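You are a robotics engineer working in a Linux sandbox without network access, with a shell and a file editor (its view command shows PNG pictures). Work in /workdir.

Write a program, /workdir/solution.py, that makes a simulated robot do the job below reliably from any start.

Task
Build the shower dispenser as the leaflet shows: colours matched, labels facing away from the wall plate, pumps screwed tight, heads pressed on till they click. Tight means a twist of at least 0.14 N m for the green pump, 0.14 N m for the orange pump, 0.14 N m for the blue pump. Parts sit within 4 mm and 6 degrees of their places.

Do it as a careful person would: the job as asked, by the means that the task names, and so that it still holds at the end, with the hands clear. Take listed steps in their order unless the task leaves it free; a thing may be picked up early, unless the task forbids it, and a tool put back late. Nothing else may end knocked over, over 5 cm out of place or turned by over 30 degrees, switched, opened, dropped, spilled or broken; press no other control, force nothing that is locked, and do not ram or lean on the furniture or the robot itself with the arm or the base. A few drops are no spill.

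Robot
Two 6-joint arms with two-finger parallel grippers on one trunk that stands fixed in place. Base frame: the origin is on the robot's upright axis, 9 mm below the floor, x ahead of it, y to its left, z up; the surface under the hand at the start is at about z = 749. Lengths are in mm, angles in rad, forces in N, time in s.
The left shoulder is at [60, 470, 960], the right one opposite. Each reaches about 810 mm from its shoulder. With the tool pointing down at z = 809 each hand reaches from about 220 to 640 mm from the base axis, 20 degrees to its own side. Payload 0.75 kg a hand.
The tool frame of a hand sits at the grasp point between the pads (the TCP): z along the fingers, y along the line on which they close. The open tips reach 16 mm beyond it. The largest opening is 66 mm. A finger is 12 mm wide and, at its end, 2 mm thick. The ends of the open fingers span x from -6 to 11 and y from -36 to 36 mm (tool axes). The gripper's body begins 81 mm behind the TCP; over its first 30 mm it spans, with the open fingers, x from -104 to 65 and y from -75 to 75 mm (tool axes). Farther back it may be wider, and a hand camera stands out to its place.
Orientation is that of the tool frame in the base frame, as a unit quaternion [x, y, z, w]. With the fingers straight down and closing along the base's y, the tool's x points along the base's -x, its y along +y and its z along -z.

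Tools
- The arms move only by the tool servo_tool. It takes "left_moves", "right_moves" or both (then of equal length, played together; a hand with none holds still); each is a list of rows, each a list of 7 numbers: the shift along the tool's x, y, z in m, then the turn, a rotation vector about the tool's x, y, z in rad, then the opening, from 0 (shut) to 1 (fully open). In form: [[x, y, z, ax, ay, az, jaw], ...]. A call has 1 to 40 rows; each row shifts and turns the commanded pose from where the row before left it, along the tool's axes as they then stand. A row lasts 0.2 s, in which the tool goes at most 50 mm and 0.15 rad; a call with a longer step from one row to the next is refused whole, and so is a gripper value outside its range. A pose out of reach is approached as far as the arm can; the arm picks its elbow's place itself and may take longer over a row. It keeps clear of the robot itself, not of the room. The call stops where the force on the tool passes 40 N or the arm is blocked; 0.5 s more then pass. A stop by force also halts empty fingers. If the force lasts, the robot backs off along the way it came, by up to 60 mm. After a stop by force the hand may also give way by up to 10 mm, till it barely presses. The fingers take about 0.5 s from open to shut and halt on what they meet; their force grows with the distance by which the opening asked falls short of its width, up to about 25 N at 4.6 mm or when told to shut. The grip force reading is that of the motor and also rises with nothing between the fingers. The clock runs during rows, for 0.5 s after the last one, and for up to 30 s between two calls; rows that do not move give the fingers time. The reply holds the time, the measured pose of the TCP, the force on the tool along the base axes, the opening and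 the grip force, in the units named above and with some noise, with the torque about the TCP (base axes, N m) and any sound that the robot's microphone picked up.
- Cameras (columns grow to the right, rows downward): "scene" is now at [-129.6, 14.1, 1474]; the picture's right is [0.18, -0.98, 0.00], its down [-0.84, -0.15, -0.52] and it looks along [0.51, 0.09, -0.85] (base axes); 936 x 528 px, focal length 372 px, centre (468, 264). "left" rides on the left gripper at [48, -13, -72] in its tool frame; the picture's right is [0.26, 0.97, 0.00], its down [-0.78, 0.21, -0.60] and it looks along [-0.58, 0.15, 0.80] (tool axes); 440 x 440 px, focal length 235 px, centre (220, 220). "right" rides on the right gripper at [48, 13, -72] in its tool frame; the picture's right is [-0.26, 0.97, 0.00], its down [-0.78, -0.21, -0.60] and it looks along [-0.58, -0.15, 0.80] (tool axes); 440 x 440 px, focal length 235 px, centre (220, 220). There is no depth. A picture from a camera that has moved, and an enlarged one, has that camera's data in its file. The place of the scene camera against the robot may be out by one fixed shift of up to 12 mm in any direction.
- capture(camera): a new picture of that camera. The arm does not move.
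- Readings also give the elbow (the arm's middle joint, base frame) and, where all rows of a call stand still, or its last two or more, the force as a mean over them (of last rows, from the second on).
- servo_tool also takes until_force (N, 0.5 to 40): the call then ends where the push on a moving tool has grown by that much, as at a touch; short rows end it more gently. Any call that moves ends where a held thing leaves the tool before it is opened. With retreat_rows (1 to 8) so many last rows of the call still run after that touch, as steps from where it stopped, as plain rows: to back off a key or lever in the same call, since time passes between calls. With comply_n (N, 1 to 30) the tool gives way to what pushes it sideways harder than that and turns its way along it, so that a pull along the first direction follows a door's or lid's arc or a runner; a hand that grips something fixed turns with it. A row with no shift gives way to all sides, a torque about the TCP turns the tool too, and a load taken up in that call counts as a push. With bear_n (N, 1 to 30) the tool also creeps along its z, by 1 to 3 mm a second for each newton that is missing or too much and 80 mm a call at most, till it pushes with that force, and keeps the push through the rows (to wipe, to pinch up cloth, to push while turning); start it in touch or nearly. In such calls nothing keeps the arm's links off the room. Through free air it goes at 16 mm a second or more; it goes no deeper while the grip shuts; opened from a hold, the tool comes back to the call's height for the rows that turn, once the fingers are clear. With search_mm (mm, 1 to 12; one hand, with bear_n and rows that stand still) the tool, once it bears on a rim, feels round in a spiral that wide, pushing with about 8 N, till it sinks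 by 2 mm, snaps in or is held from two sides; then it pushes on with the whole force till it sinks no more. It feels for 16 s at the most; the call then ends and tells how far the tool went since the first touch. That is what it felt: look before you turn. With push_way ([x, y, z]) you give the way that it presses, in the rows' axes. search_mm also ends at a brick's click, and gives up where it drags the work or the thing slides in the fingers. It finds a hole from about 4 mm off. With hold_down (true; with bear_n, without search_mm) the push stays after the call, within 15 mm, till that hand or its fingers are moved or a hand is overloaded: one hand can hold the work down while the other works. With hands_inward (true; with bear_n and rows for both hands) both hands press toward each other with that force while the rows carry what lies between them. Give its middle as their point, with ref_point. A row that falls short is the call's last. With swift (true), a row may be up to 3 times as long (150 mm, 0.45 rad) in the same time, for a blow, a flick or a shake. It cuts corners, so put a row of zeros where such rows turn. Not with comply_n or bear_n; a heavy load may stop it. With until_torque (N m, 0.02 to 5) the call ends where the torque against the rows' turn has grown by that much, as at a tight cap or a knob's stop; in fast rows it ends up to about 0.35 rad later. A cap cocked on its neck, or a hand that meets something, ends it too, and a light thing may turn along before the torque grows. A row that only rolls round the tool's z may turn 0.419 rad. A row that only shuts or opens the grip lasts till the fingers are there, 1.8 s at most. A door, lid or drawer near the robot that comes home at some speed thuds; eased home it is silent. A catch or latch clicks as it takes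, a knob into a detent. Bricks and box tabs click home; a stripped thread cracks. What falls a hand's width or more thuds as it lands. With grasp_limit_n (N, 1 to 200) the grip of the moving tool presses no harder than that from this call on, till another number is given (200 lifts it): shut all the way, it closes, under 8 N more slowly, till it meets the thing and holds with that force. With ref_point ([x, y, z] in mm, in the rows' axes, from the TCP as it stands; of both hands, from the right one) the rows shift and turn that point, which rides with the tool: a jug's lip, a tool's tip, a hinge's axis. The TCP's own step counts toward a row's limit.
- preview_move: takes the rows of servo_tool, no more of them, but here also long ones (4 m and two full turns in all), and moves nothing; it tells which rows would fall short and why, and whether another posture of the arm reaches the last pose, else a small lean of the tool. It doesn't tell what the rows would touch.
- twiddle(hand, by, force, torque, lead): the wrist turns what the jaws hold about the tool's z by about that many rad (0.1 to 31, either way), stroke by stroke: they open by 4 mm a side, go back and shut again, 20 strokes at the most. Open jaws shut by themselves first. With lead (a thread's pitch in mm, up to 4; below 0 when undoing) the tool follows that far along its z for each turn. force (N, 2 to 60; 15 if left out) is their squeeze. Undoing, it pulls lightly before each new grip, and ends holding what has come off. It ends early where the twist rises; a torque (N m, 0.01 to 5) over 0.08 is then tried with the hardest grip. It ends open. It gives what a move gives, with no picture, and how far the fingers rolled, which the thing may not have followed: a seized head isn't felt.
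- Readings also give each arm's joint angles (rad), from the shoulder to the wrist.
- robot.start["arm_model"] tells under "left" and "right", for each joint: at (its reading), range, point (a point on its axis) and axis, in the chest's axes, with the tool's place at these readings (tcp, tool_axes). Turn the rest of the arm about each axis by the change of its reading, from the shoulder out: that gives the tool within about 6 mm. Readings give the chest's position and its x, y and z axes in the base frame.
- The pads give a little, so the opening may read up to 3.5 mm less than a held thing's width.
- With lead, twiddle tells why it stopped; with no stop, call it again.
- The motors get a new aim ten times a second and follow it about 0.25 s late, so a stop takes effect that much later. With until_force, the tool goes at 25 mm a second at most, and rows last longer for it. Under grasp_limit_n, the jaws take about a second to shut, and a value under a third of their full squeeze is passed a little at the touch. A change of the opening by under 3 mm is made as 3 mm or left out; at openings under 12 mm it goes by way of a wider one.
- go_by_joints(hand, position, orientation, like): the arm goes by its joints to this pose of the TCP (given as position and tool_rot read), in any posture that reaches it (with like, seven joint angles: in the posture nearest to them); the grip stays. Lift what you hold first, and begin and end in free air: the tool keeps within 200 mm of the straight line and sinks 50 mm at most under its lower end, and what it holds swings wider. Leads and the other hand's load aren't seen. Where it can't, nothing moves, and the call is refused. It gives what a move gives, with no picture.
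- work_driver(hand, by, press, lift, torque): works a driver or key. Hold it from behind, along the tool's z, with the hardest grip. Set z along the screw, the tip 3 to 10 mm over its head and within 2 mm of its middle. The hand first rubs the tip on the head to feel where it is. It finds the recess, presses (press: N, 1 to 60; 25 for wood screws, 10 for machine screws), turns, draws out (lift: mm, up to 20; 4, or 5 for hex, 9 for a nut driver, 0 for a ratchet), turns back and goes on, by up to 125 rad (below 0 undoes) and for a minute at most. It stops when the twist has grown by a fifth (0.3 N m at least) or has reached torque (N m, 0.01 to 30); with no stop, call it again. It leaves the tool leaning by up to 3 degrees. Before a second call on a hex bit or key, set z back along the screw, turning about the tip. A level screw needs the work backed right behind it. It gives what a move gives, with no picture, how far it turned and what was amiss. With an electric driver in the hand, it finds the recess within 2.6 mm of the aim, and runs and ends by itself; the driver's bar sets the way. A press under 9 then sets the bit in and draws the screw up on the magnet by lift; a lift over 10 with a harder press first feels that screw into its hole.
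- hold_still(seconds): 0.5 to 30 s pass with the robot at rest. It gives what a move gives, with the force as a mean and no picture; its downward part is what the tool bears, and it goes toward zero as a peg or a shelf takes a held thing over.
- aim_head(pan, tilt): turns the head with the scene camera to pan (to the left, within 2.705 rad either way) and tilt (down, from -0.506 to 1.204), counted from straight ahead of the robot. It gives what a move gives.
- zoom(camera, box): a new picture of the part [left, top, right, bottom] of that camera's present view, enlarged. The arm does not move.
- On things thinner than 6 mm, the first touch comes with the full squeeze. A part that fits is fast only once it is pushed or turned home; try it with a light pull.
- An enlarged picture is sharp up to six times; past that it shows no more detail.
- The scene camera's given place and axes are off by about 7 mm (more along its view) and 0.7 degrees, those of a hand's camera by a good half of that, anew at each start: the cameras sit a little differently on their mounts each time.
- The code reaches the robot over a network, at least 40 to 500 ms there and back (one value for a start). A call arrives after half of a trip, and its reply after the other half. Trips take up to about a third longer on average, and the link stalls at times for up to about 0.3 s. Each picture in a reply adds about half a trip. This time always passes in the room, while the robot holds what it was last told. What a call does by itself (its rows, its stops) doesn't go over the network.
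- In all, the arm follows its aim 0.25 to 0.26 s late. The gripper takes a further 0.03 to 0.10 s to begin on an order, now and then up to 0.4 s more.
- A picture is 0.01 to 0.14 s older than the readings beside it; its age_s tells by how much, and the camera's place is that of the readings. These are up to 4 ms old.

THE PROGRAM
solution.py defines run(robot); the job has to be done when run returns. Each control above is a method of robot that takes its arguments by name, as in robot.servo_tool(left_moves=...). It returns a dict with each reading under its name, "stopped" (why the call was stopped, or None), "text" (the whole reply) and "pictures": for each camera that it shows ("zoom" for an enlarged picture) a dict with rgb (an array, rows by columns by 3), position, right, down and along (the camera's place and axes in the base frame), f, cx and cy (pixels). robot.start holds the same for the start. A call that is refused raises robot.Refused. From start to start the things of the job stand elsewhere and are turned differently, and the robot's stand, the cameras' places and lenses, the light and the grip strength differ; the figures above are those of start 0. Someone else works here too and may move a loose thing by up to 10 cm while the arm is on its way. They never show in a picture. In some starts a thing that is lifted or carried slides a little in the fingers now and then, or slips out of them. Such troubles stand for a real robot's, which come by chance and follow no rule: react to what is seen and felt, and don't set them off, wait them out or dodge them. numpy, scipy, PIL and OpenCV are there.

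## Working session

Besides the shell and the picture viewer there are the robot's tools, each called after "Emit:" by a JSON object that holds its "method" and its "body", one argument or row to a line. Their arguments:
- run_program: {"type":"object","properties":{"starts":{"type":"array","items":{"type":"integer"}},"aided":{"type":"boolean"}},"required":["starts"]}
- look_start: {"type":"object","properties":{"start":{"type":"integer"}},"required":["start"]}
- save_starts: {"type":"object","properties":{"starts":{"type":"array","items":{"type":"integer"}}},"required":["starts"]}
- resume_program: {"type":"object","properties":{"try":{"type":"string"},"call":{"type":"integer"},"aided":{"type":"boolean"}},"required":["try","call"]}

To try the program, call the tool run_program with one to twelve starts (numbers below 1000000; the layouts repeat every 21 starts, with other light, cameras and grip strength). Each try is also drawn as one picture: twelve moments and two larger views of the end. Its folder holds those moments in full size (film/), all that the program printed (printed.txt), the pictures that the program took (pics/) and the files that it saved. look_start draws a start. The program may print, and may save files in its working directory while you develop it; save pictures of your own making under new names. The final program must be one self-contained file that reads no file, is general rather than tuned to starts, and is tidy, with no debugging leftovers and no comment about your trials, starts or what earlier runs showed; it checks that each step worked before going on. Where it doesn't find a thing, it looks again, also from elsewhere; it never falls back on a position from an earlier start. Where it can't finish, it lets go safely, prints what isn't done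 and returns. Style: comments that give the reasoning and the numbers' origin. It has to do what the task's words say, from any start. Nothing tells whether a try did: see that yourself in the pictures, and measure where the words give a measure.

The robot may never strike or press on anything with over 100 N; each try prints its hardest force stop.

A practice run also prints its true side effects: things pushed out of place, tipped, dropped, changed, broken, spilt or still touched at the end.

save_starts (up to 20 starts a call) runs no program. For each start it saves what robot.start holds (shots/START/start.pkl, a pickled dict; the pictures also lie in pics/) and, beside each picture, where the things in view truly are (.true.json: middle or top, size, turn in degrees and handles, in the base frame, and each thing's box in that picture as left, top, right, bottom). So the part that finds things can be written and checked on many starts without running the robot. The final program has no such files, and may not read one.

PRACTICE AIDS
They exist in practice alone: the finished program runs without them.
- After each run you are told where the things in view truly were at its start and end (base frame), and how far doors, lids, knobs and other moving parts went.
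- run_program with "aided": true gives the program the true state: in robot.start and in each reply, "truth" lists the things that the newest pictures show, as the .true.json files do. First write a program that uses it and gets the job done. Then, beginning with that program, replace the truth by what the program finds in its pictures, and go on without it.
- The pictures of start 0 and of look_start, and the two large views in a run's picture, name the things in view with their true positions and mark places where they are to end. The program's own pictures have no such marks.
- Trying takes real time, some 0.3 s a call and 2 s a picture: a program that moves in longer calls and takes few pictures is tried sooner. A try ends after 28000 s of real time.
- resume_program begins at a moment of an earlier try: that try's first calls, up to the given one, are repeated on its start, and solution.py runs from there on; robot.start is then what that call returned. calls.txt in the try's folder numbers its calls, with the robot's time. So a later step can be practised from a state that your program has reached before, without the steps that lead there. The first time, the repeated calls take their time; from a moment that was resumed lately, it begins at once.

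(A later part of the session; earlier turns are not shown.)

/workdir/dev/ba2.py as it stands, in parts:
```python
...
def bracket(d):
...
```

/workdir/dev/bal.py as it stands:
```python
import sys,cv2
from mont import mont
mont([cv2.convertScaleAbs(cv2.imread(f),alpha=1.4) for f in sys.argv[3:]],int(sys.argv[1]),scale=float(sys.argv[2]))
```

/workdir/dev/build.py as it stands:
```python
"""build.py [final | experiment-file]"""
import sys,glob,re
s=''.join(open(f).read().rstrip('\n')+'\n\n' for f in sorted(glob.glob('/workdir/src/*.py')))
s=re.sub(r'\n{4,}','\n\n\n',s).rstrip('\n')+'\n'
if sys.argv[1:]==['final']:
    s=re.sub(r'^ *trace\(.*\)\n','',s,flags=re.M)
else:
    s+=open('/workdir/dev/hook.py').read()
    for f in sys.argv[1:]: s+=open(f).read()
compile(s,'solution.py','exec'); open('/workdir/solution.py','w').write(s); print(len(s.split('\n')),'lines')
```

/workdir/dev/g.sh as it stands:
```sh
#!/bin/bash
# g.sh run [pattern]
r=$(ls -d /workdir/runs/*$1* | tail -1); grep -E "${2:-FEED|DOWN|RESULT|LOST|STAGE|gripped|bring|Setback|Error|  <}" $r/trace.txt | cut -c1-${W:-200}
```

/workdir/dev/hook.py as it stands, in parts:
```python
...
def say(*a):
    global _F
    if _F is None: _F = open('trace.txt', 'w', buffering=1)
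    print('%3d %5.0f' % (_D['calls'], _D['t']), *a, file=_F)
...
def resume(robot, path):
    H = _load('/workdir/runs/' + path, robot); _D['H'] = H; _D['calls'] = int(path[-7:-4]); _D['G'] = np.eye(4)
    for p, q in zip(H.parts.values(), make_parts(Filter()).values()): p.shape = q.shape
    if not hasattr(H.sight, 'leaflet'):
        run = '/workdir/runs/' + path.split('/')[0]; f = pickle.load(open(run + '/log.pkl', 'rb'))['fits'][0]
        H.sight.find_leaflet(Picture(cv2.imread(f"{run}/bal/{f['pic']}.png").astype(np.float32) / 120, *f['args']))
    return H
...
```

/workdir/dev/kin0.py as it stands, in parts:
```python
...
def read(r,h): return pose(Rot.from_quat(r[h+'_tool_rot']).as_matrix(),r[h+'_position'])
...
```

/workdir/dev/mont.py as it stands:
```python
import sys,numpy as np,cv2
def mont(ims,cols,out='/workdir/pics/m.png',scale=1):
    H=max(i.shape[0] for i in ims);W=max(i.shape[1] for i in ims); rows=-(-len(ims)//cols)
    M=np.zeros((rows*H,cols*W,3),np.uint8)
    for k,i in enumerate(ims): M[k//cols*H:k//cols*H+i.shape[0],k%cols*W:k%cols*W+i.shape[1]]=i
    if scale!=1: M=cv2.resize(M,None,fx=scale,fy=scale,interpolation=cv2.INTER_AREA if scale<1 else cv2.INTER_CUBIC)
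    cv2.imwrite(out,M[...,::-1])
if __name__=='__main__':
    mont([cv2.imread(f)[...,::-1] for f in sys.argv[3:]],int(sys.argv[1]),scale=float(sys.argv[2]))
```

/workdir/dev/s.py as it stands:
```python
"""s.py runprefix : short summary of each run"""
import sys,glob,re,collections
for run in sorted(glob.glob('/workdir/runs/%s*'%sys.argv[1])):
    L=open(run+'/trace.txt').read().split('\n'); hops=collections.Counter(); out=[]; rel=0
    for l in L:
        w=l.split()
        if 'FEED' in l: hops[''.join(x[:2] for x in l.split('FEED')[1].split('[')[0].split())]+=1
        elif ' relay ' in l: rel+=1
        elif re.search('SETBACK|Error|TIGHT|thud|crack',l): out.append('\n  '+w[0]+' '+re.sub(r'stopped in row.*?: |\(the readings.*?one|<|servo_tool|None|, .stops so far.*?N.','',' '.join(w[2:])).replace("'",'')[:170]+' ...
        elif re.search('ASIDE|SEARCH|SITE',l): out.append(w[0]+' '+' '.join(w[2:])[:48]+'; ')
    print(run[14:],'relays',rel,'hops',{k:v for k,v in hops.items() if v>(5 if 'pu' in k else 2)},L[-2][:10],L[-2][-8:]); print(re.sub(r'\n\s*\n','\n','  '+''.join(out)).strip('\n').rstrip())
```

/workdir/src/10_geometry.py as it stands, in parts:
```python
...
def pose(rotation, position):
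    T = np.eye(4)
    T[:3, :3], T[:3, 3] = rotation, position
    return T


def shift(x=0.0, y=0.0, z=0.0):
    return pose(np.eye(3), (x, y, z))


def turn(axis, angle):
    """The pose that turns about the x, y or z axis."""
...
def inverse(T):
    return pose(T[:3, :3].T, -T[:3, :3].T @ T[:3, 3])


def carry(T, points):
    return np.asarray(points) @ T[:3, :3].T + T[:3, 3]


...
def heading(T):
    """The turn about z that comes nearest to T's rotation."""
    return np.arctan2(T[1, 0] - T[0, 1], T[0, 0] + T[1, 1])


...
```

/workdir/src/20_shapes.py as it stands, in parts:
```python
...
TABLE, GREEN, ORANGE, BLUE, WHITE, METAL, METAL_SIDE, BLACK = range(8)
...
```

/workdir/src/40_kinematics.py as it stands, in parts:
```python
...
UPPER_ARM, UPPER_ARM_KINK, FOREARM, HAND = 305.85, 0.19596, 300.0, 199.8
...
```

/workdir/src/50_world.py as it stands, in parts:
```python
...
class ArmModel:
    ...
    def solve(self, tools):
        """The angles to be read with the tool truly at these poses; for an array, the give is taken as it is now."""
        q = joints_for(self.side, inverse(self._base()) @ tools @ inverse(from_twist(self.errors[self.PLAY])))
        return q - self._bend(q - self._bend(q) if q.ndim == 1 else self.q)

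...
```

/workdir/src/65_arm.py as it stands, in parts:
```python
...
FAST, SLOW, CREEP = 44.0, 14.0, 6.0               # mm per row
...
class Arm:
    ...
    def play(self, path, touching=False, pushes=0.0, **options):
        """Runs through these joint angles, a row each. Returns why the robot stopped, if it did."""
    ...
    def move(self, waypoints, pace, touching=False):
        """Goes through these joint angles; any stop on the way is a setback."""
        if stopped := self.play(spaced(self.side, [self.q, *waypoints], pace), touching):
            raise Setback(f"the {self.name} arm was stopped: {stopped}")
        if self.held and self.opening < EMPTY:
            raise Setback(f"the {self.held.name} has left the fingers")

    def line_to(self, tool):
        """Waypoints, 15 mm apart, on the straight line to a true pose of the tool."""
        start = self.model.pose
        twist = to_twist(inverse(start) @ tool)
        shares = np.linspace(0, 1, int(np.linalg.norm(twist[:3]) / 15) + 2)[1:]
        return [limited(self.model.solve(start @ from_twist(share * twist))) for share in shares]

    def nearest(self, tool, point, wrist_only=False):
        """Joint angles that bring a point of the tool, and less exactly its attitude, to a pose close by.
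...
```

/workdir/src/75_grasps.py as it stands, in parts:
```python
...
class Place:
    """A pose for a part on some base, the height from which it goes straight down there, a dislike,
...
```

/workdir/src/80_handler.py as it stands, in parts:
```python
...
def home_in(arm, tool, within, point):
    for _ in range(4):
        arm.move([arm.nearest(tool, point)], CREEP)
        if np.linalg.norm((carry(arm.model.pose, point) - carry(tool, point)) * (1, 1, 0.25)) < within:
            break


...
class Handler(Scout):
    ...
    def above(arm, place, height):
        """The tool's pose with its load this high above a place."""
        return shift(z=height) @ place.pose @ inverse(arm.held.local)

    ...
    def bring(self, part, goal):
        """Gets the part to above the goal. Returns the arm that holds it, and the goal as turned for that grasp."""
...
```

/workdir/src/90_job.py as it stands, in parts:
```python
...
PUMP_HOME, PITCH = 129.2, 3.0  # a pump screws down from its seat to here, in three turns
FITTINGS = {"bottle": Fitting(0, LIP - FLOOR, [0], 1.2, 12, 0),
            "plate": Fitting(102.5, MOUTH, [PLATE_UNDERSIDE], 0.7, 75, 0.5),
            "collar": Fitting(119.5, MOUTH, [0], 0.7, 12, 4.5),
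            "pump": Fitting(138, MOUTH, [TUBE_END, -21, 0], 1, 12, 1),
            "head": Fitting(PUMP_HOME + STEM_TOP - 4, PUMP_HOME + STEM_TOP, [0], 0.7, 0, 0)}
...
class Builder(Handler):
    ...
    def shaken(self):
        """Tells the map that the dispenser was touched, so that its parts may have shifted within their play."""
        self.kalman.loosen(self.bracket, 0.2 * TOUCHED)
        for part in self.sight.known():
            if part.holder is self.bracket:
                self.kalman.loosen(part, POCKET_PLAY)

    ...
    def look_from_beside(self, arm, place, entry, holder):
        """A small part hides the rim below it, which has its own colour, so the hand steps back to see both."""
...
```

```bash
cd /workdir && python3 dev/s.py 042; W=150 dev/g.sh 042_start15 "NUDGE|FEED blue pump|plan blue pump|FEED green head|plan green head|STAGE" | awk 'NR>0' | head -100
```

```text
042_start15 relays 11 hops {'blco': 3, 'orpu': 6, 'blpu': 14, 'grhe': 40} 1322  2448  cpu 149
  118 SITE 5.033132242878596 [340. 120.] 90.0; 118 ASIDE plate; 
  563 SETBACK the blue pump does not go in [fit_pump, fit, feed]
  865 SETBACK the green head does not go in [fit_head, fit, feed]
  950 SETBACK the green head does not go in [fit_head, fit, feed]
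  1035 SETBACK the green head does not go in [fit_head, fit, feed]
  1132 SETBACK the green head does not go in [fit_head, fit, feed]
042_start8 relays 4 hops {'orhe': 3} 748  1324   cpu 112
  33 SITE 5.292513160911859 [ 360. -100.] 119.9999999; 33 ASIDE plate;
 33    81 STAGE find the parts cpu 16
 40    98   NUDGE orange head [ 640.1 -463.5] [ -29.8 -111.1    0. ]
 88   210   NUDGE blue head [ 696.7 -332.8] [-152.  152.    0.]
118   280 STAGE get at the parts cpu 35
156   354 STAGE stand the bracket within reach cpu 40
187   405 STAGE put the green bottle in cpu 45
210   450 STAGE put the orange bottle in cpu 47
236   489 STAGE put the blue bottle in cpu 48
257   525 STAGE put the neck plate on cpu 50
282   569 STAGE put the green collar on cpu 52
313   619 STAGE put the orange collar on cpu 54
356   683 STAGE put the blue collar on cpu 58
406   764 STAGE put the green pump in cpu 65
460   844 STAGE put the orange pump in cpu 70
460   844  plan blue pump right w 34 at [ 498.1 -301.8  770.1] tilt 26 q [ 0.5  0.6  1.7 -0.7  0.7  1.7] cost 0.7
462   852  plan blue pump right w 34 at [ 498.3 -301.8  770.1] tilt 26 q [ 0.5  0.6  1.7 -0.7  0.7  1.7] cost 0.5
479   885  plan blue pump left w 34 at [471.  -43.5 770.2] tilt 43 q [ 0.7  1.   1.   0.9  0.7 -1.4] cost 1.7
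482   898  plan blue pump left w 34 at [470.8 -41.  770.1] tilt 43 q [ 0.7  1.   1.1  0.9  0.7 -1.4] cost 1.3
500   928   FEED blue pump [ 0.1  0.7 -4.9] 1.2 depth 4.6
507   938   FEED blue pump [ 2.2  0.4 -4.3] 0.2 depth 4.2
512   943   FEED blue pump [ 0.5 -0.3 -1.2] 4.5 depth 0.3
519   952   FEED blue pump [ 1.5 -1.3 -1.1] 4.1 depth 0.2
524   959   FEED blue pump [ 1.8 -1.4 -0.1] 1.5 depth -0.2
530   967   FEED blue pump [ 0.7 -0.2 -0.1] 1.4 depth -0.2
536   974   FEED blue pump [ 1.5 -0.6 -0. ] 2.1 depth -0.4
542   982   FEED blue pump [ 1.  -0.8 -0.5] 1.9 depth 0.1
550   993   FEED blue pump [ 1.2  1.5 -0.3] 3.0 depth -0.3
556  1000   FEED blue pump [-0.  -2.6  0.2] 1.6 depth -0.5
562  1008   FEED blue pump [4.  0.  0.7] 3.8 depth -1.5
563  1013 STAGE setback cpu 88
572  1030  plan blue pump left w 34 at [432.4 317.4 770.3] tilt 35 q [ 0.4  0.8  1.4 -0.1  1.5  2.4] cost 0.5
574  1032  plan blue pump left w 34 at [432.3 317.2 770.3] tilt 35 q [ 0.4  0.8  1.4 -0.1  1.5  2.4] cost 0.5
592  1064   FEED blue pump [-0.6 -0.1 -5.5] 2.3 depth 5.1
597  1071   FEED blue pump [ 0.3  0.8 -6.7] 2.6 depth 6.2
602  1078   FEED blue pump [ 0.1 -0.1 -6.4] 1.7 depth 6.1
606  1084 STAGE put the blue pump in cpu 94
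671  1244 STAGE screw the green pump tight cpu 98
726  1381 STAGE screw the orange pump tight cpu 101
787  1526 STAGE screw the blue pump tight cpu 104
787  1526  plan green head right w 22 at [ 458.2 -220.5  764.2] tilt 20 q [ 0.7  0.8  1.4 -0.3  1.2 -1. ] cost 0.7
790  1534  plan green head right w 22 at [ 457.9 -220.3  764.2] tilt 20 q [ 0.7  0.8  1.4 -0.3  1.2 -1. ] cost 0.3
809  1564   FEED green head [0.9 2.1 4.9] 1.5 depth -4.9
812  1569   FEED green head [ 0.9  1.8 -0.8] 0.4 depth 0.8
819  1580   FEED green head [ 0.8 -0.2 -2. ] 0.2 depth 2.0
825  1591   FEED green head [-0.9 -2.4  0.3] 0.7 depth -0.3
835  1607   FEED green head [-0.1 -0.1 -0.9] 0.4 depth 0.9
841  1618   FEED green head [-1.6 -4.1  0.5] 1.1 depth -0.5
851  1635   FEED green head [-0.5  0.5 -2. ] 0.6 depth 2.0
854  1642   FEED green head [-0.8 -2.9  0.1] 1.1 depth -0.1
864  1658   FEED green head [ 2.4  1.9 -0.5] 0.6 depth 0.5
865  1659 STAGE setback cpu 110
874  1676  plan green head right w 22 at [ 395.5 -325.3  764.5] tilt 20 q [ 0.4  0.6  1.7 -0.   1.2 -0.1] cost 0.2
876  1679  plan green head right w 22 at [ 395.4 -325.3  764.5] tilt 20 q [ 0.4  0.6  1.7 -0.   1.2 -0.1] cost 0.2
894  1711   FEED green head [ 0.4 -0.2 -1.2] 1.1 depth 1.2
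900  1720   FEED green head [ 1.6  1.  -0.1] 1.0 depth 0.1
908  1734   FEED green head [-0.   0.2 -1.7] 0.9 depth 1.7
914  1742   FEED green head [1.  2.4 0. ] 1.4 depth -0.0
922  1756   FEED green head [ 0.   0.8 -1.3] 0.9 depth 1.3
926  1762   FEED green head [ 1.5  0.8 -1.5] 1.3 depth 1.5
933  1774   FEED green head [ 0.2  1.3 -0.9] 1.5 depth 0.9
939  1784   FEED green head [-1.1 -3.3  0.2] 1.5 depth -0.2
949  1802   FEED green head [ 1.6  1.7 -0.4] 1.7 depth 0.4
950  1804 STAGE setback cpu 117
959  1823  plan green head right w 22 at [ 395.2 -327.   764.5] tilt 20 q [ 0.4  0.6  1.7 -0.   1.2 -0.1] cost 0.2
961  1825  plan green head right w 22 at [ 395.4 -327.   764.5] tilt 20 q [ 0.4  0.6  1.7 -0.   1.2 -0.1] cost 0.2
977  1855   FEED green head [ 0.3 -0.7 -1. ] 1.0 depth 1.0
982  1862   FEED green head [ 1.1  3.1 -0.1] 0.7 depth 0.1
989  1874   FEED green head [ 0.   0.1 -1.2] 1.0 depth 1.2
995  1885   FEED green head [-2.  -1.6 -0. ] 0.9 depth 0.0
1005  1902   FEED green head [-0.1  0.7 -0.5] 0.8 depth 0.5
1008  1907   FEED green head [ 1.3  1.6 -0.8] 1.3 depth 0.8
1018  1923   FEED green head [0.7 3.  0. ] 1.5 depth -0.0
1024  1933   FEED green head [-2.4 -2.3 -0.3] 0.8 depth 0.3
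1034  1948   FEED green head [ 1.6  1.1 -0.7] 1.2 depth 0.7
1035  1950 STAGE setback cpu 124
1045  1969  plan green head right w 22 at [ 397.  -324.6  764.6] tilt 20 q [ 0.4  0.6  1.7 -0.   1.2 -0.1] cost 0.2
1047  1971  plan green head right w 22 at [ 396.9 -324.8  764.6] tilt 20 q [ 0.4  0.6  1.7 -0.   1.2 -0.1] cost 0.2
1067  2007   FEED green head [ 0.5  0.8 -0.5] 1.1 depth 0.5
1073  2018   FEED green head [-1.1 -1.4  0. ] 0.8 depth -0.0
1083  2035   FEED green head [ 0.2  0.  -0.8] 1.1 depth 0.8
1089  2044   FEED green head [ 1.1  2.6 -0. ] 0.8 depth 0.0
1099  2059   FEED green head [ 0.4  0.  -1.9] 1.0 depth 1.9
1105  2068   FEED green head [ 1.9  2.4 -0. ] 1.5 depth 0.0
1115  2083   FEED green head [ 1.4  2.4 -1.3] 0.6 depth 1.3
1121  2092   FEED green head [-0.   0.3 -0.9] 1.2 depth 0.9
1131  2108   FEED green head [ 2.9  2.4 -0.5] 0.8 depth 0.5
1132  2110 STAGE setback cpu 131
1141  2127  plan green head right w 22 at [ 395.5 -324.8  764. ] tilt 30 q [ 0.4  0.8  1.5 -0.   1.4 -0.1] cost 0.4
1143  2129  plan green head right w 22 at [ 395.2 -325.   764. ] tilt 30 q [ 0.4  0.7  1.5 -0.   1.4 -0.1] cost 0.3
1160  2159   FEED green head [ 0.2  0.1 -1.5] 0.9 depth 1.5
1166  2168   FEED green head [0.6 1.  1.7] 1.4 depth -1.7
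1173  2178   FEED green head [-0.2  0.2 -2.1] 1.4 depth 2.1
1176  2183   FEED green head [ 1.7  0.2 -3.6] 0.7 depth 3.6
1199  2223 STAGE press the green head on cpu 137
1252  2323 STAGE press the orange head on cpu 142
1321  2442 STAGE press the blue head on cpu 149
1322  2448 STAGE take the left hand away cpu 149
1322  2448 STAGE take the right hand away cpu 149
```

```bash
cd /workdir && awk '$1>=878 && $1<=926' runs/042_start15/trace.txt | cut -c1-170
```

```text
878  1683     mv r   [ 397. -318.  792.] miss [-1.2  0.7 -0.8] [ 2 -2  6  2 -7  7] F [2 1 5] op 34.8
879  1684     mv r   [ 397. -320.  790.] miss [-1.2 -1.4 -1.8] [-2  1  7 -1 -6 -6] F [2 2 3] op 34.8
880  1685     mv r   [ 398. -319.  792.] miss [-0.6 -0.4 -0.8] [-1  0  4  2 -4  2] F [-10  -4   1] op 34.8
881  1685   look r ghe:0.87
882  1687     mv r   [ 397. -320.  779.] miss [ 0.8 -0.5  2.2] [-1 -1 -7 -3 12  6] F [-1 -1  4] op 34.8
883  1689     mv r T [ 395. -319.  770.] miss [-0.1  1.2  0.5] [ 2 -3  3  3 -5 -6] F [2 1 4] op 34.8
884  1690  gripped green head 20.8 of 22 force 32.9
885  1692     mv r   [ 395. -319.  805.] miss [-0.3  1.3  0.8] [  2  -9   9   4 -13  -5] F [ 2  2 -8] op 20.8
886  1692   look r ghe:0.99 bhe:0.84 in hand [-0.3 -0.1 -0.2 -0.5 -0.2  0.5]
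886  1692  bring green head GOAL [344.2  39.8 914.5] 84
887  1699     mv r   [341.  44. 964.] miss [-0.1  2.8 -4.2] [  1  37 -59   0  25 -14] F [4 9 4] op 20.8
888  1701     mv r   [343.  39. 951.] miss [ 1.9 -2.2  2.9] [-6 -3 -4  3  8 -5] F [12 29  3] op 20.8
889  1703     mv r   [301.  41. 957.] miss [-0.6 -0.2 -2. ] [ 3 -2 12 -5 -7 10] F [10 29  3] op 20.8
890  1703   look r br:0.48 pl:0.72 opu:0.73 bpu:0.56 gco:0.78 oco:0.77 bco:0.77 ghe:0.94 gpu:0.83 in hand [-0.5  0.   0.4 -0.6  2.2  0.1]
891  1703   look r br:0.68 pl:0.76 gpu:0.81 gco:0.78 oco:0.75 ghe:0.90 in hand [-0.4 -0.1  0.1 -0.7 -0.7  0.2]
892  1708     mv r   [341.  42. 949.] miss [-0.6  0.5  0.9] [ 0  2 -8  2  5 -3] F [12 30  3] op 20.8
893  1710     mv r   [341.  42. 943.] miss [0.3 0.3 1.8] [ 0 -1 -3 -2  0  2] F [12 29  3] op 20.8
894  1711     mv r T [341.  41. 937.] miss [ 0.1 -0.2  5.7] [  0 -21  22   0 -16   6] F [11 27  7] op 20.8
894  1711   FEED green head [ 0.4 -0.2 -1.2] 1.1 depth 1.2
895  1713     mv r   [341.  41. 946.] miss [ 0.3 -0.5 -2.4] [-2  2  3  3 -1 -1] F [-10 -23  -5] op 20.8
896  1714     mv r   [343.  42. 941.] miss [ 1.3  0.2 -0.6] [ -2  -7  16   0 -16   7] F [2 7 4] op 20.8
897  1716     mv r   [341.  41. 941.] miss [-0.  -1.  -0.9] [ 0  3 -2 -1  6 -1] F [3 6 3] op 20.8
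898  1717     mv r   [342.  42. 941.] miss [ 0.2  0.5 -0. ] [ 0  2 -4  1  0 -3] F [ -9 -23  -4] op 20.8
899  1718     mv r   [342.  42. 942.] miss [0.2 0.3 0.7] [ 0 -2  1  1 -3 -1] F [-3 -6 -1] op 20.8
900  1720     mv r T [343.  43. 938.] miss [1.1 0.7 6.2] [ 0 -7 -7 -3  1  2] F [ 3  8 10] op 20.8
900  1720   FEED green head [ 1.6  1.  -0.1] 1.0 depth 0.1
901  1721     mv r   [343.  41. 953.] miss [ 2.2 -1.   4.5] [ -2   3 -19  -8  13  -2] F [10 24  1] op 20.8
902  1723     mv r   [301.  40. 955.] miss [-0.2 -0.9 -3.2] [-2  1  7  6 -2 -2] F [10 29  3] op 20.8
903  1723   look r br:0.46 pl:0.71 opu:0.76 gco:0.79 oco:0.72 bco:0.80 ghe:0.91 gpu:0.82 in hand [-0.2 -0.  -0.  -0.8 -0.8  0.1]
904  1723   look r br:0.58 pl:0.72 gpu:0.80 gco:0.79 oco:0.75 ghe:0.93 in hand [-0.2 -0.1 -0.1 -0.9 -1.6  0.1]
905  1728     mv r   [341.  42. 947.] miss [-0.9  0.1 -1.5] [ 2 -5 15 -3 -8  0] F [12 29  3] op 20.8
906  1730     mv r   [341.  42. 943.] miss [-1.   0.8  1.3] [  2   9 -21  -1  14  -3] F [12 28  4] op 20.8
907  1732     mv r   [342.  42. 942.] miss [-0.1  0.9 -0.3] [  0   8 -14   1   6   0] F [11 26  2] op 20.8
908  1734     mv r T [342.  42. 937.] miss [0.1 0.7 5.3] [ 0 -9  0  0 -2 -1] F [11 27  5] op 20.8
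908  1734   FEED green head [-0.   0.2 -1.7] 0.9 depth 1.7
909  1736     mv r   [343.  42. 947.] miss [ 1.3  0.3 -1.8] [-2  0  6  0 -9  6] F [-10 -22  -5] op 20.8
910  1737     mv r   [343.  41. 944.] miss [ 1.  -0.5  1.7] [-3 -4  2  2 -1 -4] F [ -7 -14  -2] op 20.8
911  1738     mv r   [341.  43. 943.] miss [-1.4  0.6  0.8] [ 1 -2  0  5  0  2] F [ 0 -1  3] op 20.8
912  1739     mv r   [342.  42. 941.] miss [ 0.2 -0.5 -1.5] [  1  11 -16  -5  12  -1] F [ -8 -18  -4] op 20.8
913  1741     mv r   [343.  42. 941.] miss [ 1.2 -0.6 -1. ] [-1 -2  7 -3 -5 -3] F [0 1 2] op 20.8
914  1742     mv r T [343.  44. 939.] miss [0.9 1.5 5.9] [ -1 -11   1   2  -8   0] F [ -9 -20   1] op 20.8
914  1742   FEED green head [1.  2.4 0. ] 1.4 depth -0.0
915  1744     mv r   [340.  42. 951.] miss [-1.3 -0.1  1.7] [ 0 -5  2  5  2 -3] F [12 29  3] op 20.8
916  1746     mv r   [301.  41. 959.] miss [-1.   0.1  0.1] [  2  -9  17  -2 -12  10] F [10 30  4] op 20.8
917  1746   look r br:0.43 pl:0.75 opu:0.83 gco:0.79 oco:0.70 bco:0.81 ghe:0.97 gpu:0.84 in hand [-0.8  0.   0.8 -1.1  3.2 -0. ]
918  1746   look r br:0.60 pl:0.79 gpu:0.81 gco:0.79 oco:0.80 ghe:0.96 in hand [-0.5 -0.1  0.2 -1.3 -0.7  0.1]
919  1751     mv r   [341.  42. 947.] miss [ 0.   0.2 -1.1] [  0  14 -24  -2  15  -7] F [12 28  2] op 20.8
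920  1753     mv r   [340.  41. 942.] miss [-0.  -0.2  0.5] [ 0 -3  5 -2 -3  3] F [13 30  4] op 20.8
921  1754     mv r   [340.  42. 942.] miss [-0.5 -0.1  0.3] [ 0  1 -3  1  3 -4] F [ 4 11  0] op 20.8
922  1756     mv r T [341.  43. 937.] miss [0.5 1.  5.6] [  0  -3 -12   0   5  -2] F [12 27  4] op 20.8
922  1756   FEED green head [ 0.   0.8 -1.3] 0.9 depth 1.3
923  1758     mv r   [342.  43. 946.] miss [ 0.5  1.  -2.1] [ 1  3  2 -2 -7  6] F [ -9 -22  -4] op 20.8
924  1759     mv r   [342.  43. 944.] miss [-0.4  1.4  1.9] [  0   3 -12   4   3  -9] F [ -6 -15  -3] op 20.8
925  1760     mv r   [342.  41. 942.] miss [ 0.3 -0.5 -0.1] [ -2   8 -17   3  12   0] F [ -5 -11  -2] op 20.8
926  1762     mv r T [343.  43. 937.] miss [0.3 0.7 4.8] [  1  -2 -11  -4   5   3] F [ -8 -21   0] op 20.8
926  1762   FEED green head [ 1.5  0.8 -1.5] 1.3 depth 1.5
```

```bash
cd /workdir && grep -h "FEED.*head" runs/03[45]*/trace.txt runs/042_start8/trace.txt | cut -c12- | tr '\n' ';' | sed 's/ \+/ /g; s/FEED//g'; echo; grep -h "FEED.*\(orange\|blue\) head" runs/042_start15/trace.txt; cat > dev/e22.py <<'E'
def stir(arm, radius, pushes=0.0):
    q = arm.wanted
    path = [q + radius / HAND * np.array([0, 0, 0, np.cos(a) / max(np.sin(q[4]), 0.4), np.sin(a), 0]) * min(1, (k + 1) / 3) for k, a in enumerate(np.arange(14) * np.pi / 3)]
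    arm.play(path + [q], touching=True, pushes=pushes)
def experiment(robot):
    H = resume(robot, '042_start15/state_787.pkl')
    head, pump = H.parts['head', GREEN], H.parts['pump', GREEN]
    local = shift(z=FITTINGS["head"].seat - PUMP_HOME) @ turn("z", heading(inverse(pump.pose) @ H.bracket.pose))
    arm, place = H.bring(head, Place(pump, local, H.destinations[head].travel))
    entry = 4
    for dx, dy in ((0, 0), (0, 0), (1, 0), (-1, 0), (0, 1), (0, -1), (2, 0), (-2, 0), (0, 2), (0, -2)):
        arm.move(arm.line_to(H.above(arm, place, entry + 10)), SLOW)
        H.look_from_beside(arm, place, entry, pump)
        nudge = shift(dx, dy); point = carry(head.local, (0, 0, 0))
        home_in(arm, nudge @ H.above(arm, place, entry + 3), 0.7, point)
        off = lambda: head.pose[:3, 3] - place.pose[:3, 3] - (0, 0, entry)
        o = [off()]
        arm.wanted = arm.nearest(nudge @ H.above(arm, place, entry - 7), point)
        arm.move([arm.wanted], CREEP, touching=True); o.append(off())
        stir(arm, 1.5); o.append(off())
        stir(arm, 3); o.append(off())
        r = robot.capture(camera='right')
        say('TEST', (dx, dy), *o, [t['centre'] for t in r['truth'] if t['name'] in ('green pump head', 'green pump')])
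        H.shaken()
E
python3 dev/build.py dev/e22.py
```

```text
  green head [ 0.6 -0.6 -3.6] 0.6 depth 3.6;  orange head [ 0.8 -0.2 -3.8] 0.5 depth 3.8;  blue head [ 1.9 -0.7 -1.3] 1.7 depth 1.3;  blue head [ 0.8 -0.5 -4.3] 0.6 depth 4.3;  green head [ 2.1 1. -3.7] 1.3 depth 3.7;  orange head [ 2.2 0.9 -0.7] 0.7 depth 0.7;  orange head [ 1.9 1.3 -3.8] 0.7 depth 3.8;  blue head [ 0.6 -0. -5.7] 0.2 depth 5.7;  green head [0.5 1.3 0.1] 1.2 depth -0.1;  green head [-0.2 0.3 0.1] 0.6 depth -0.1;  green head [ 1.7 2.4 -0. ] 0.3 depth 0.0;  green head [0.2 5. 0.4] 10.7 depth -0.4;  green head [ 0.1 0.5 -1.2] 1.0 depth 1.2;  green head [ 0.2 -0.5 -1.1] 0.7 depth 1.1;  green head [ 0.8 -0.1 -0.9] 0.3 depth 0.9;  green head [ 1.1 -0.2 -0.2] 1.0 depth 0.2;  green head [1. 1.6 0.3] 0.3 depth -0.3;  green head [1.3 1.3 1. ] 1.4 depth -1.0;  green head [0.4 0.5 0.5] 1.4 depth -0.5;  green head [ 0.8 -0.3 0.5] 0.8 depth -0.5;  green head [0.5 2. 2.1] 1.5 depth -2.1;  green head [0.8 1.7 1.5] 0.7 depth -1.5;  green head [1.6 1. 1.4] 1.0 depth -1.4;  green head [0.9 1.9 2. ] 0.8 depth -2.0;  green head [0.7 1.6 0.1] 1.4 depth -0.1;  green head [0.8 0.8 0.4] 0.9 depth -0.4;  green head [0.9 0.5 0.6] 1.6 depth -0.6;  green head [0.5 1.9 0.3] 0.2 depth -0.3;  green head [1. 1.7 1. ] 1.2 depth -1.0;  green head [0.9 1.7 0.9] 0.8 depth -0.9;  green head [1. 2.5 1.7] 0.1 depth -1.7;  green head [1. 2.3 2. ] 0.9 depth -2.0;  green head [ 0.9 2.6 -0.3] 0.5 depth 0.3;  green head [0.4 1.5 0.4] 1.1 depth -0.4;  green head [-0.3 0.3 0.1] 0.8 depth -0.1;  green head [-0.5 1.4 -0.3] 0.5 depth 0.3;  green head [-0.1 0.3 -0.4] 1.1 depth 0.4;  green head [ 0.3 0.7 -0.5] 0.4 depth 0.5;  green head [ 0.9 1.4 -0.8] 0.9 depth 0.8;  green head [-0.5 0.8 0.8] 0.5 depth -0.8;  green head [-0.5 0.8 0.4] 1.7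 depth -0.4;  green head [0.2 0.7 0.2] 1.0 depth -0.2;  green head [ 1.2 2.8 -0. ] 0.9 depth 0.0;  green head [0.8 1.1 0.3] 1.3 depth -0.3;  green head [0.5 0.7 0.9] 1.4 depth -0.9;  green head [1.6 2.3 0.9] 1.4 depth -0.9;  green head [0.9 1.5 0.8] 1.3 depth -0.8;  green head [1.5 2.2 1.2] 1.5 depth -1.2;  green head [ 1. 1.4 -0.4] 0.6 depth 0.4;  green head [0.5 1.2 0.4] 0.2 depth -0.4;  green head [ 0.4 0.2 -4.1] 2.0 depth 4.1;  orange head [ 2.3 -2.5 -1.8] 1.1 depth 1.8;  orange head [ 2.2 -2.7 -1.4] 0.4 depth 1.4;  orange head [ 3.4 -1.1 -0.5] 0.4 depth 0.5;  orange head [ 0.7 -1.4 -3. ] 0.4 depth 3.0;  blue head [ 1.1 -0. -3.2] 0.6 depth 3.2;  green head [ 2.8 1.9 -0.6] 0.7 depth 0.6;  green head [ 0.8 1.3 -2.5] 1.8 depth 2.5;  green head [ 1. 1.1 -3.6] 0.0 depth 3.6;  orange head [ 1.3 2.1 -1.2] 0.8 depth 1.2;  orange head [ 1. 0.1 -1.3] 1.5 depth 1.3;  orange head [ 0.4 0.9 -4.1] 0.7 depth 4.1;  blue head [ 1. 1.2 -3.6] 0.7 depth 3.6;
1222  2274   FEED orange head [ 0.5  1.1 -0. ] 1.1 depth 0.0
1227  2281   FEED orange head [ 1.1  0.7 -3.1] 0.6 depth 3.1
1293  2404   FEED blue head [ 2.7 -2.7  0. ] 1.2 depth -0.0
1299  2413   FEED blue head [ 1.  -0.8 -4.1] 0.7 depth 4.1
2672 lines
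```

Emit:
{"method": "resume_program", "body": {
  "try": "042_start15",
  "call": 787,
  "aided": true
}}

```text
start 15: the program ran to its end; ended at 1574 s after 25 calls; force stops 0; side effects: disp green head is still touched; picture: runs/043_start15/film.png
truly, at the start (base frame, mm): dispenser bracket middle [482.0, 63.0, 783.0], turned 85.0 degrees; shampoo bottle middle [377.0, 192.0, 821.0], turned -12.0 degrees; green collar middle [586.0, 175.0, 753.0], turned 76.0 degrees; conditioner bottle middle [517.0, 290.0, 821.0], turned -49.0 degrees; orange collar middle [597.0, 45.0, 753.0], turned 45.0 degrees; body wash bottle middle [413.0, 374.0, 821.0], turned 135.0 degrees; blue collar middle [601.0, 284.0, 753.0], turned -140.0 degrees; neck plate middle [343.0, 21.0, 756.0], turned 66.0 degrees; green pump middle [382.0, -494.0, 760.0], turned 171.0 degrees; green pump head middle [461.0, -231.0, 757.0], turned 14.0 degrees; orange pump middle [458.0, -454.0, 760.0], turned -128.0 degrees; orange pump head middle [647.0, -458.0, 757.0], turned 100.0 degrees; blue pump middle [460.0, -266.0, 760.0], turned -148.0 degrees; blue pump head middle [696.0, -339.0, 757.0], turned 13.0 degrees
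truly, at the end (base frame, mm): dispenser bracket middle [334.0, 100.0, 784.0], turned 79.0 degrees; shampoo bottle middle [314.0, 33.0, 849.0], turned 78.0 degrees; green collar middle [309.0, 40.0, 901.0], turned 125.0 degrees; conditioner bottle middle [329.0, 107.0, 839.0], turned 78.0 degrees; orange collar middle [324.0, 113.0, 890.0], turned -10.0 degrees; body wash bottle middle [345.0, 180.0, 829.0], turned 78.0 degrees; blue collar middle [340.0, 186.0, 881.0], turned 152.0 degrees; neck plate middle [325.0, 111.0, 878.0], turned -102.0 degrees; green pump middle [312.0, 35.0, 869.0], turned -65.0 degrees; green pump head middle [316.0, 42.0, 949.0], turned 84.0 degrees; orange pump middle [327.0, 110.0, 859.0], turned 157.0 degrees; orange pump head middle [623.0, -552.0, 757.0], turned 86.0 degrees; blue pump middle [343.0, 182.0, 849.0], turned -131.0 degrees
Traceback (most recent call last):
  File "solution.py", line 2636, in run
    try: (globals().get('experiment') or _run)(robot)
         ~~~~~~~~~~~~~~~~~~~~~~~~~~~~~~~~~~~~~^^^^^^^
  File "solution.py", line 2660, in experiment
    H.look_from_beside(arm, place, entry, pump)
    ~~~~~~~~~~~~~~~~~~^^^^^^^^^^^^^^^^^^^^^^^^^
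  File "solution.py", line 2307, in look_from_beside
    self.look_ahead(arm, holder)
    ~~~~~~~~~~~~~~~^^^^^^^^^^^^^
  File "solution.py", line 2298, in look_ahead
    raise Setback(f"the {holder.name} is not where it was")
<run_path>.Setback: the green pump is not where it was
```

```bash
cd /workdir && awk '$1>=799 && $1<=926' runs/043_start15/trace.txt | cut -c1-190 | head -24; echo; awk '$1>=800 && $1<=812' runs/042_start15/trace.txt | cut -c1-170; python3 dev/bal.py 4 1 $(ls runs/043_start15/bal/*.png | tail -4)
```

```text
799  1549     mv r   [339.  44. 967.] miss [-2.8  2.2 -0.8] [  7   7 -10  -3   4   4] F [ -6 -13  -1] op 20.8
800  1551     mv r   [344.  40. 947.] miss [ 2.3 -1.6 -1.1] [-5 -2  7  0 -4 -1] F [12 31  3] op 20.8
801  1553     mv r   [303.  41. 959.] miss [ 1.6 -0.8  0.7] [-4 -1 -2  4  1 -6] F [ 9 28  4] op 20.8
802  1553   look r br:0.57 pl:0.69 opu:0.80 bpu:0.72 gco:0.79 oco:0.78 bco:0.83 ghe:0.93 gpu:0.81 in hand [ 0.4  0.1  1.7 -0.5  4.9 -0.2]
803  1553   look r br:0.63 pl:0.74 gpu:0.80 gco:0.79 oco:0.78 ghe:0.86 in hand [ 1.1 -0.   0.7 -0.7 -0.8 -0.2]
804  1558     mv r   [341.  41. 947.] miss [-2.1 -0.3 -0.8] [  4 -10  23  -1 -11   7] F [12 30  3] op 20.8
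805  1560     mv r   [344.  41. 942.] miss [ 0.4 -0.6  0.8] [-1 -2  2 -1  1  0] F [12 29  2] op 20.8
806  1561     mv r T [344.  41. 938.] miss [0.8 0.3 6.7] [ -1  -5 -13  -1   8  -2] F [2 5 0] op 20.8
807  1565     mv r T [344.  41. 934.] miss [0.8 0.4 2.4] [ 1  1 -9 -7  4  0] F [-2 -4  5] op 20.8
808  1569     mv r T [345.  41. 933.] miss [2.2 0.6 1.7] [ -1   8 -20  -7   8  -3] F [ -8 -21   1] op 20.8
809  1569 TEST (0, 0) [ 0.1 -0.6  3.4] [ 0.5  0.3 -0.7] [ 0.8 -0.1 -4.1] [ 1.8  0.6 -4.6] [[344.0, 47.0, 845.0], [356.0, 46.0, 925.0]]
810  1571     mv r   [344.  43. 943.] miss [ 1.1  2.  -5.4] [ -1  36 -52   1  24  -9] F [-10 -24  -8] op 20.8
811  1573     mv r   [306.  37. 958.] miss [ 2.8 -3.5 -0.8] [ -6 -17  35   0 -20   5] F [13 32  0] op 20.8
812  1573   look r br:0.01 pl:0.11 pl:0.09 opu:0.05!32 opu:0.31 gco:0.00 gco:0.43 oco:0.01 oco:0.12!12 bco:0.05 bco:0.39 ghe:0.43 ghe:0.37 gpu:0.02!21 gpu:0.24 LOST ['pl', 'oco', 'gpu'] in h
812  1573 Traceback (most recent call last):

800  1551     mv r   [341.  41. 947.] miss [ 0.7 -0.8 -1.6] [-1 -2  9 -3 -5 -3] F [12 31  3] op 20.8
801  1553     mv r   [307.  62. 958.] miss [1.3 0.1 0.1] [ -2  14 -28  -1  15  -8] F [ -6 -21  -4] op 20.8
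802  1553   look r br:0.48 pl:0.73 opu:0.80 bpu:0.78 gco:0.71 oco:0.70 bco:0.81 ghe:0.95 gpu:0.78 gpu:0.77 in hand [ 0.2 -0.  -0.   0.  -0.2  0. ]
803  1553   look r br:0.59 pl:0.74 gpu:0.80 opu:0.78 gco:0.81 oco:0.74 ghe:0.95 in hand [ 0.1 -0.1  0.1 -0.1 -0.5  0. ]
804  1557     mv r   [343.  41. 948.] miss [ 0.5 -0.9  0.2] [-2 -4  6  3 -2  4] F [12 30  4] op 20.8
805  1558     mv r   [343.  40. 939.] miss [ 0.3 -1.  -1.5] [ 0 -3 12 -4 -5 10] F [13 30  3] op 20.8
806  1560     mv r   [341.  42. 940.] miss [-1.3  0.2 -0.8] [ 0  1  0  6  1 -7] F [ 9 22  0] op 20.8
807  1561     mv r   [343.  41. 943.] miss [ 1.  -0.2  1.9] [ 0 -4  4 -6 -4  1] F [10 25  2] op 20.8
808  1562     mv r   [342.  42. 942.] miss [-0.6  0.4  1.3] [ 0 -1 -2  4  1 -1] F [ 0  1 -4] op 20.8
809  1564     mv r T [343.  43. 943.] miss [ 0.6  2.4 12.1] [  0   0 -39   2  22 -11] F [2 4 2] op 20.8
809  1564   FEED green head [0.9 2.1 4.9] 1.5 depth -4.9
810  1566     mv r   [342.  43. 947.] miss [-0.3  1.1 -1.4] [  1  11 -16   0   7  -6] F [-10 -24  -5] op 20.8
811  1567     mv r   [341.  42. 941.] miss [-0.8  0.2 -0.7] [ 3 -2  7 -5 -4  6] F [1 4 3] op 20.8
812  1569     mv r T [343.  44. 937.] miss [1.  1.2 5.2] [  0   0 -16  -2   5  -3] F [ -9 -21   1] op 20.8
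812  1569   FEED green head [ 0.9  1.8 -0.8] 0.4 depth 0.8
```

View /workdir/pics/m.png

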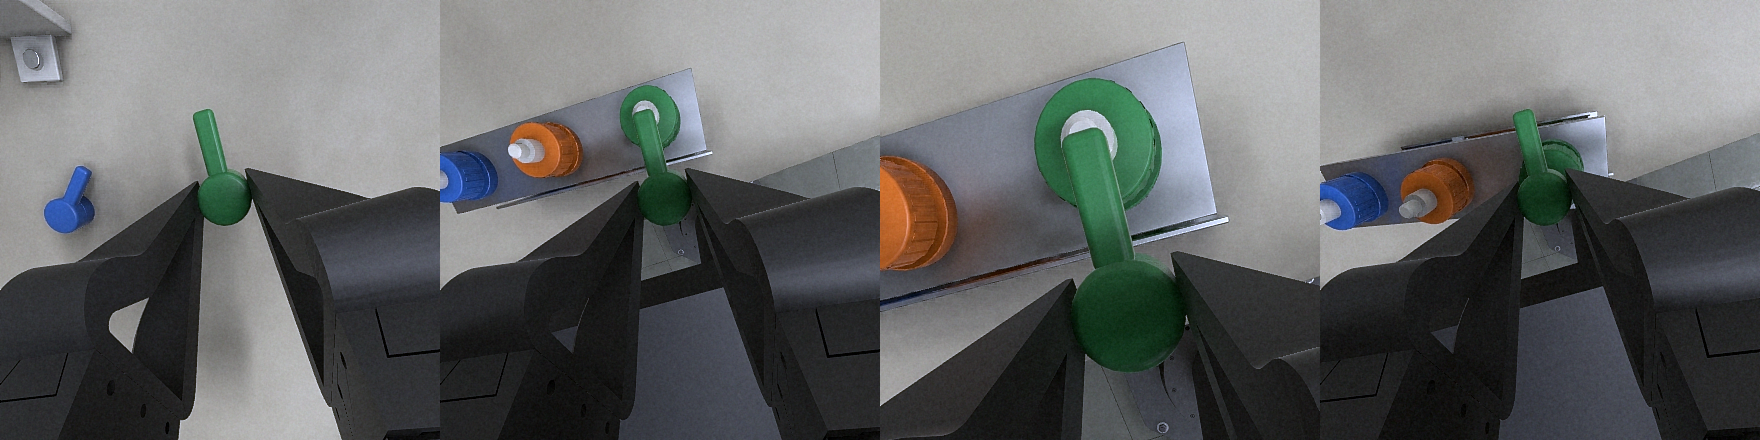

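```bash
cd /workdir && python3 - <<'E'
s=open('dev/e22.py').read()
s=s.replace("""        stir(arm, 3); o.append(off())
""","""        if o[-1][2] > -2.3: stir(arm, 3); o.append(off())
""").replace("""        H.shaken()
""","""        up = arm.model.solve(shift(z=14) @ arm.model.pose); q = arm.q
        path = [q + (up - q) * (k + 1) / 14 + 1.5 / HAND * np.array([0, 0, 0, np.cos(a), np.sin(a), 0]) for k, a in enumerate(np.arange(14) * np.pi / 3)]
        arm.play(path + [up])
        r = robot.capture(camera='right'); T = [t['centre'] for t in r['truth'] if t['name'] in ('green pump head', 'green pump')]
        say('TEST up', off(), T, arm.q)
        if T[0][2] > 847: return
        H.shaken()
""")
open('dev/e22.py','w').write(s)
E
python3 dev/build.py dev/e22.py
```

```text
2678 lines
```

Emit:
{"method": "resume_program", "body": {
  "try": "042_start15",
  "call": 787,
  "aided": true
}}

```text
start 15: the program ran to its end; ended at 1572 s after 25 calls; force stops 0; side effects: disp green head is still touched; picture: runs/044_start15/film.png
truly, at the start (base frame, mm): dispenser bracket middle [482.0, 63.0, 783.0], turned 85.0 degrees; shampoo bottle middle [377.0, 192.0, 821.0], turned -12.0 degrees; green collar middle [586.0, 175.0, 753.0], turned 76.0 degrees; conditioner bottle middle [517.0, 290.0, 821.0], turned -49.0 degrees; orange collar middle [597.0, 45.0, 753.0], turned 45.0 degrees; body wash bottle middle [413.0, 374.0, 821.0], turned 135.0 degrees; blue collar middle [601.0, 284.0, 753.0], turned -140.0 degrees; neck plate middle [343.0, 21.0, 756.0], turned 66.0 degrees; green pump middle [382.0, -494.0, 760.0], turned 171.0 degrees; green pump head middle [461.0, -231.0, 757.0], turned 14.0 degrees; orange pump middle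 [458.0, -454.0, 760.0], turned -128.0 degrees; orange pump head middle [647.0, -458.0, 757.0], turned 100.0 degrees; blue pump middle [460.0, -266.0, 760.0], turned -148.0 degrees; blue pump head middle [696.0, -339.0, 757.0], turned 13.0 degrees
truly, at the end (base frame, mm): dispenser bracket middle [349.0, 123.0, 783.0], turned 84.0 degrees; shampoo bottle middle [343.0, 49.0, 830.0], turned 84.0 degrees; green collar middle [343.0, 50.0, 881.0], turned 130.0 degrees; conditioner bottle middle [351.0, 124.0, 826.0], turned 84.0 degrees; orange collar middle [351.0, 125.0, 878.0], turned -6.0 degrees; body wash bottle middle [359.0, 198.0, 825.0], turned 82.0 degrees; blue collar middle [359.0, 199.0, 876.0], turned 156.0 degrees; neck plate middle [351.0, 124.0, 866.0], turned -96.0 degrees; green pump middle [343.0, 49.0, 850.0], turned -60.0 degrees; green pump head middle [355.0, 50.0, 931.0], turned 84.0 degrees; orange pump middle [351.0, 124.0, 847.0], turned 162.0 degrees; orange pump head middle [623.0, -552.0, 757.0], turned 86.0 degrees; blue pump middle [359.0, 198.0, 845.0], turned -127.0 degrees
```

```bash
cd /workdir && dev/g.sh 044 "TEST|  <"
```

```text
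810  1567 TEST (0, 0) [-0.5  0.2  4. ] [ 1.1  0.3 -1.7] [ 0.8  0.9 -4.1] [[344.0, 48.0, 845.0], [355.0, 46.0, 925.0]]
812  1572 TEST up [0.6 4.3 1.3] [[343.0, 49.0, 850.0], [355.0, 50.0, 930.0]] [ 1.2  0.9  0.6 -0.3  1.6 -1.9]
```

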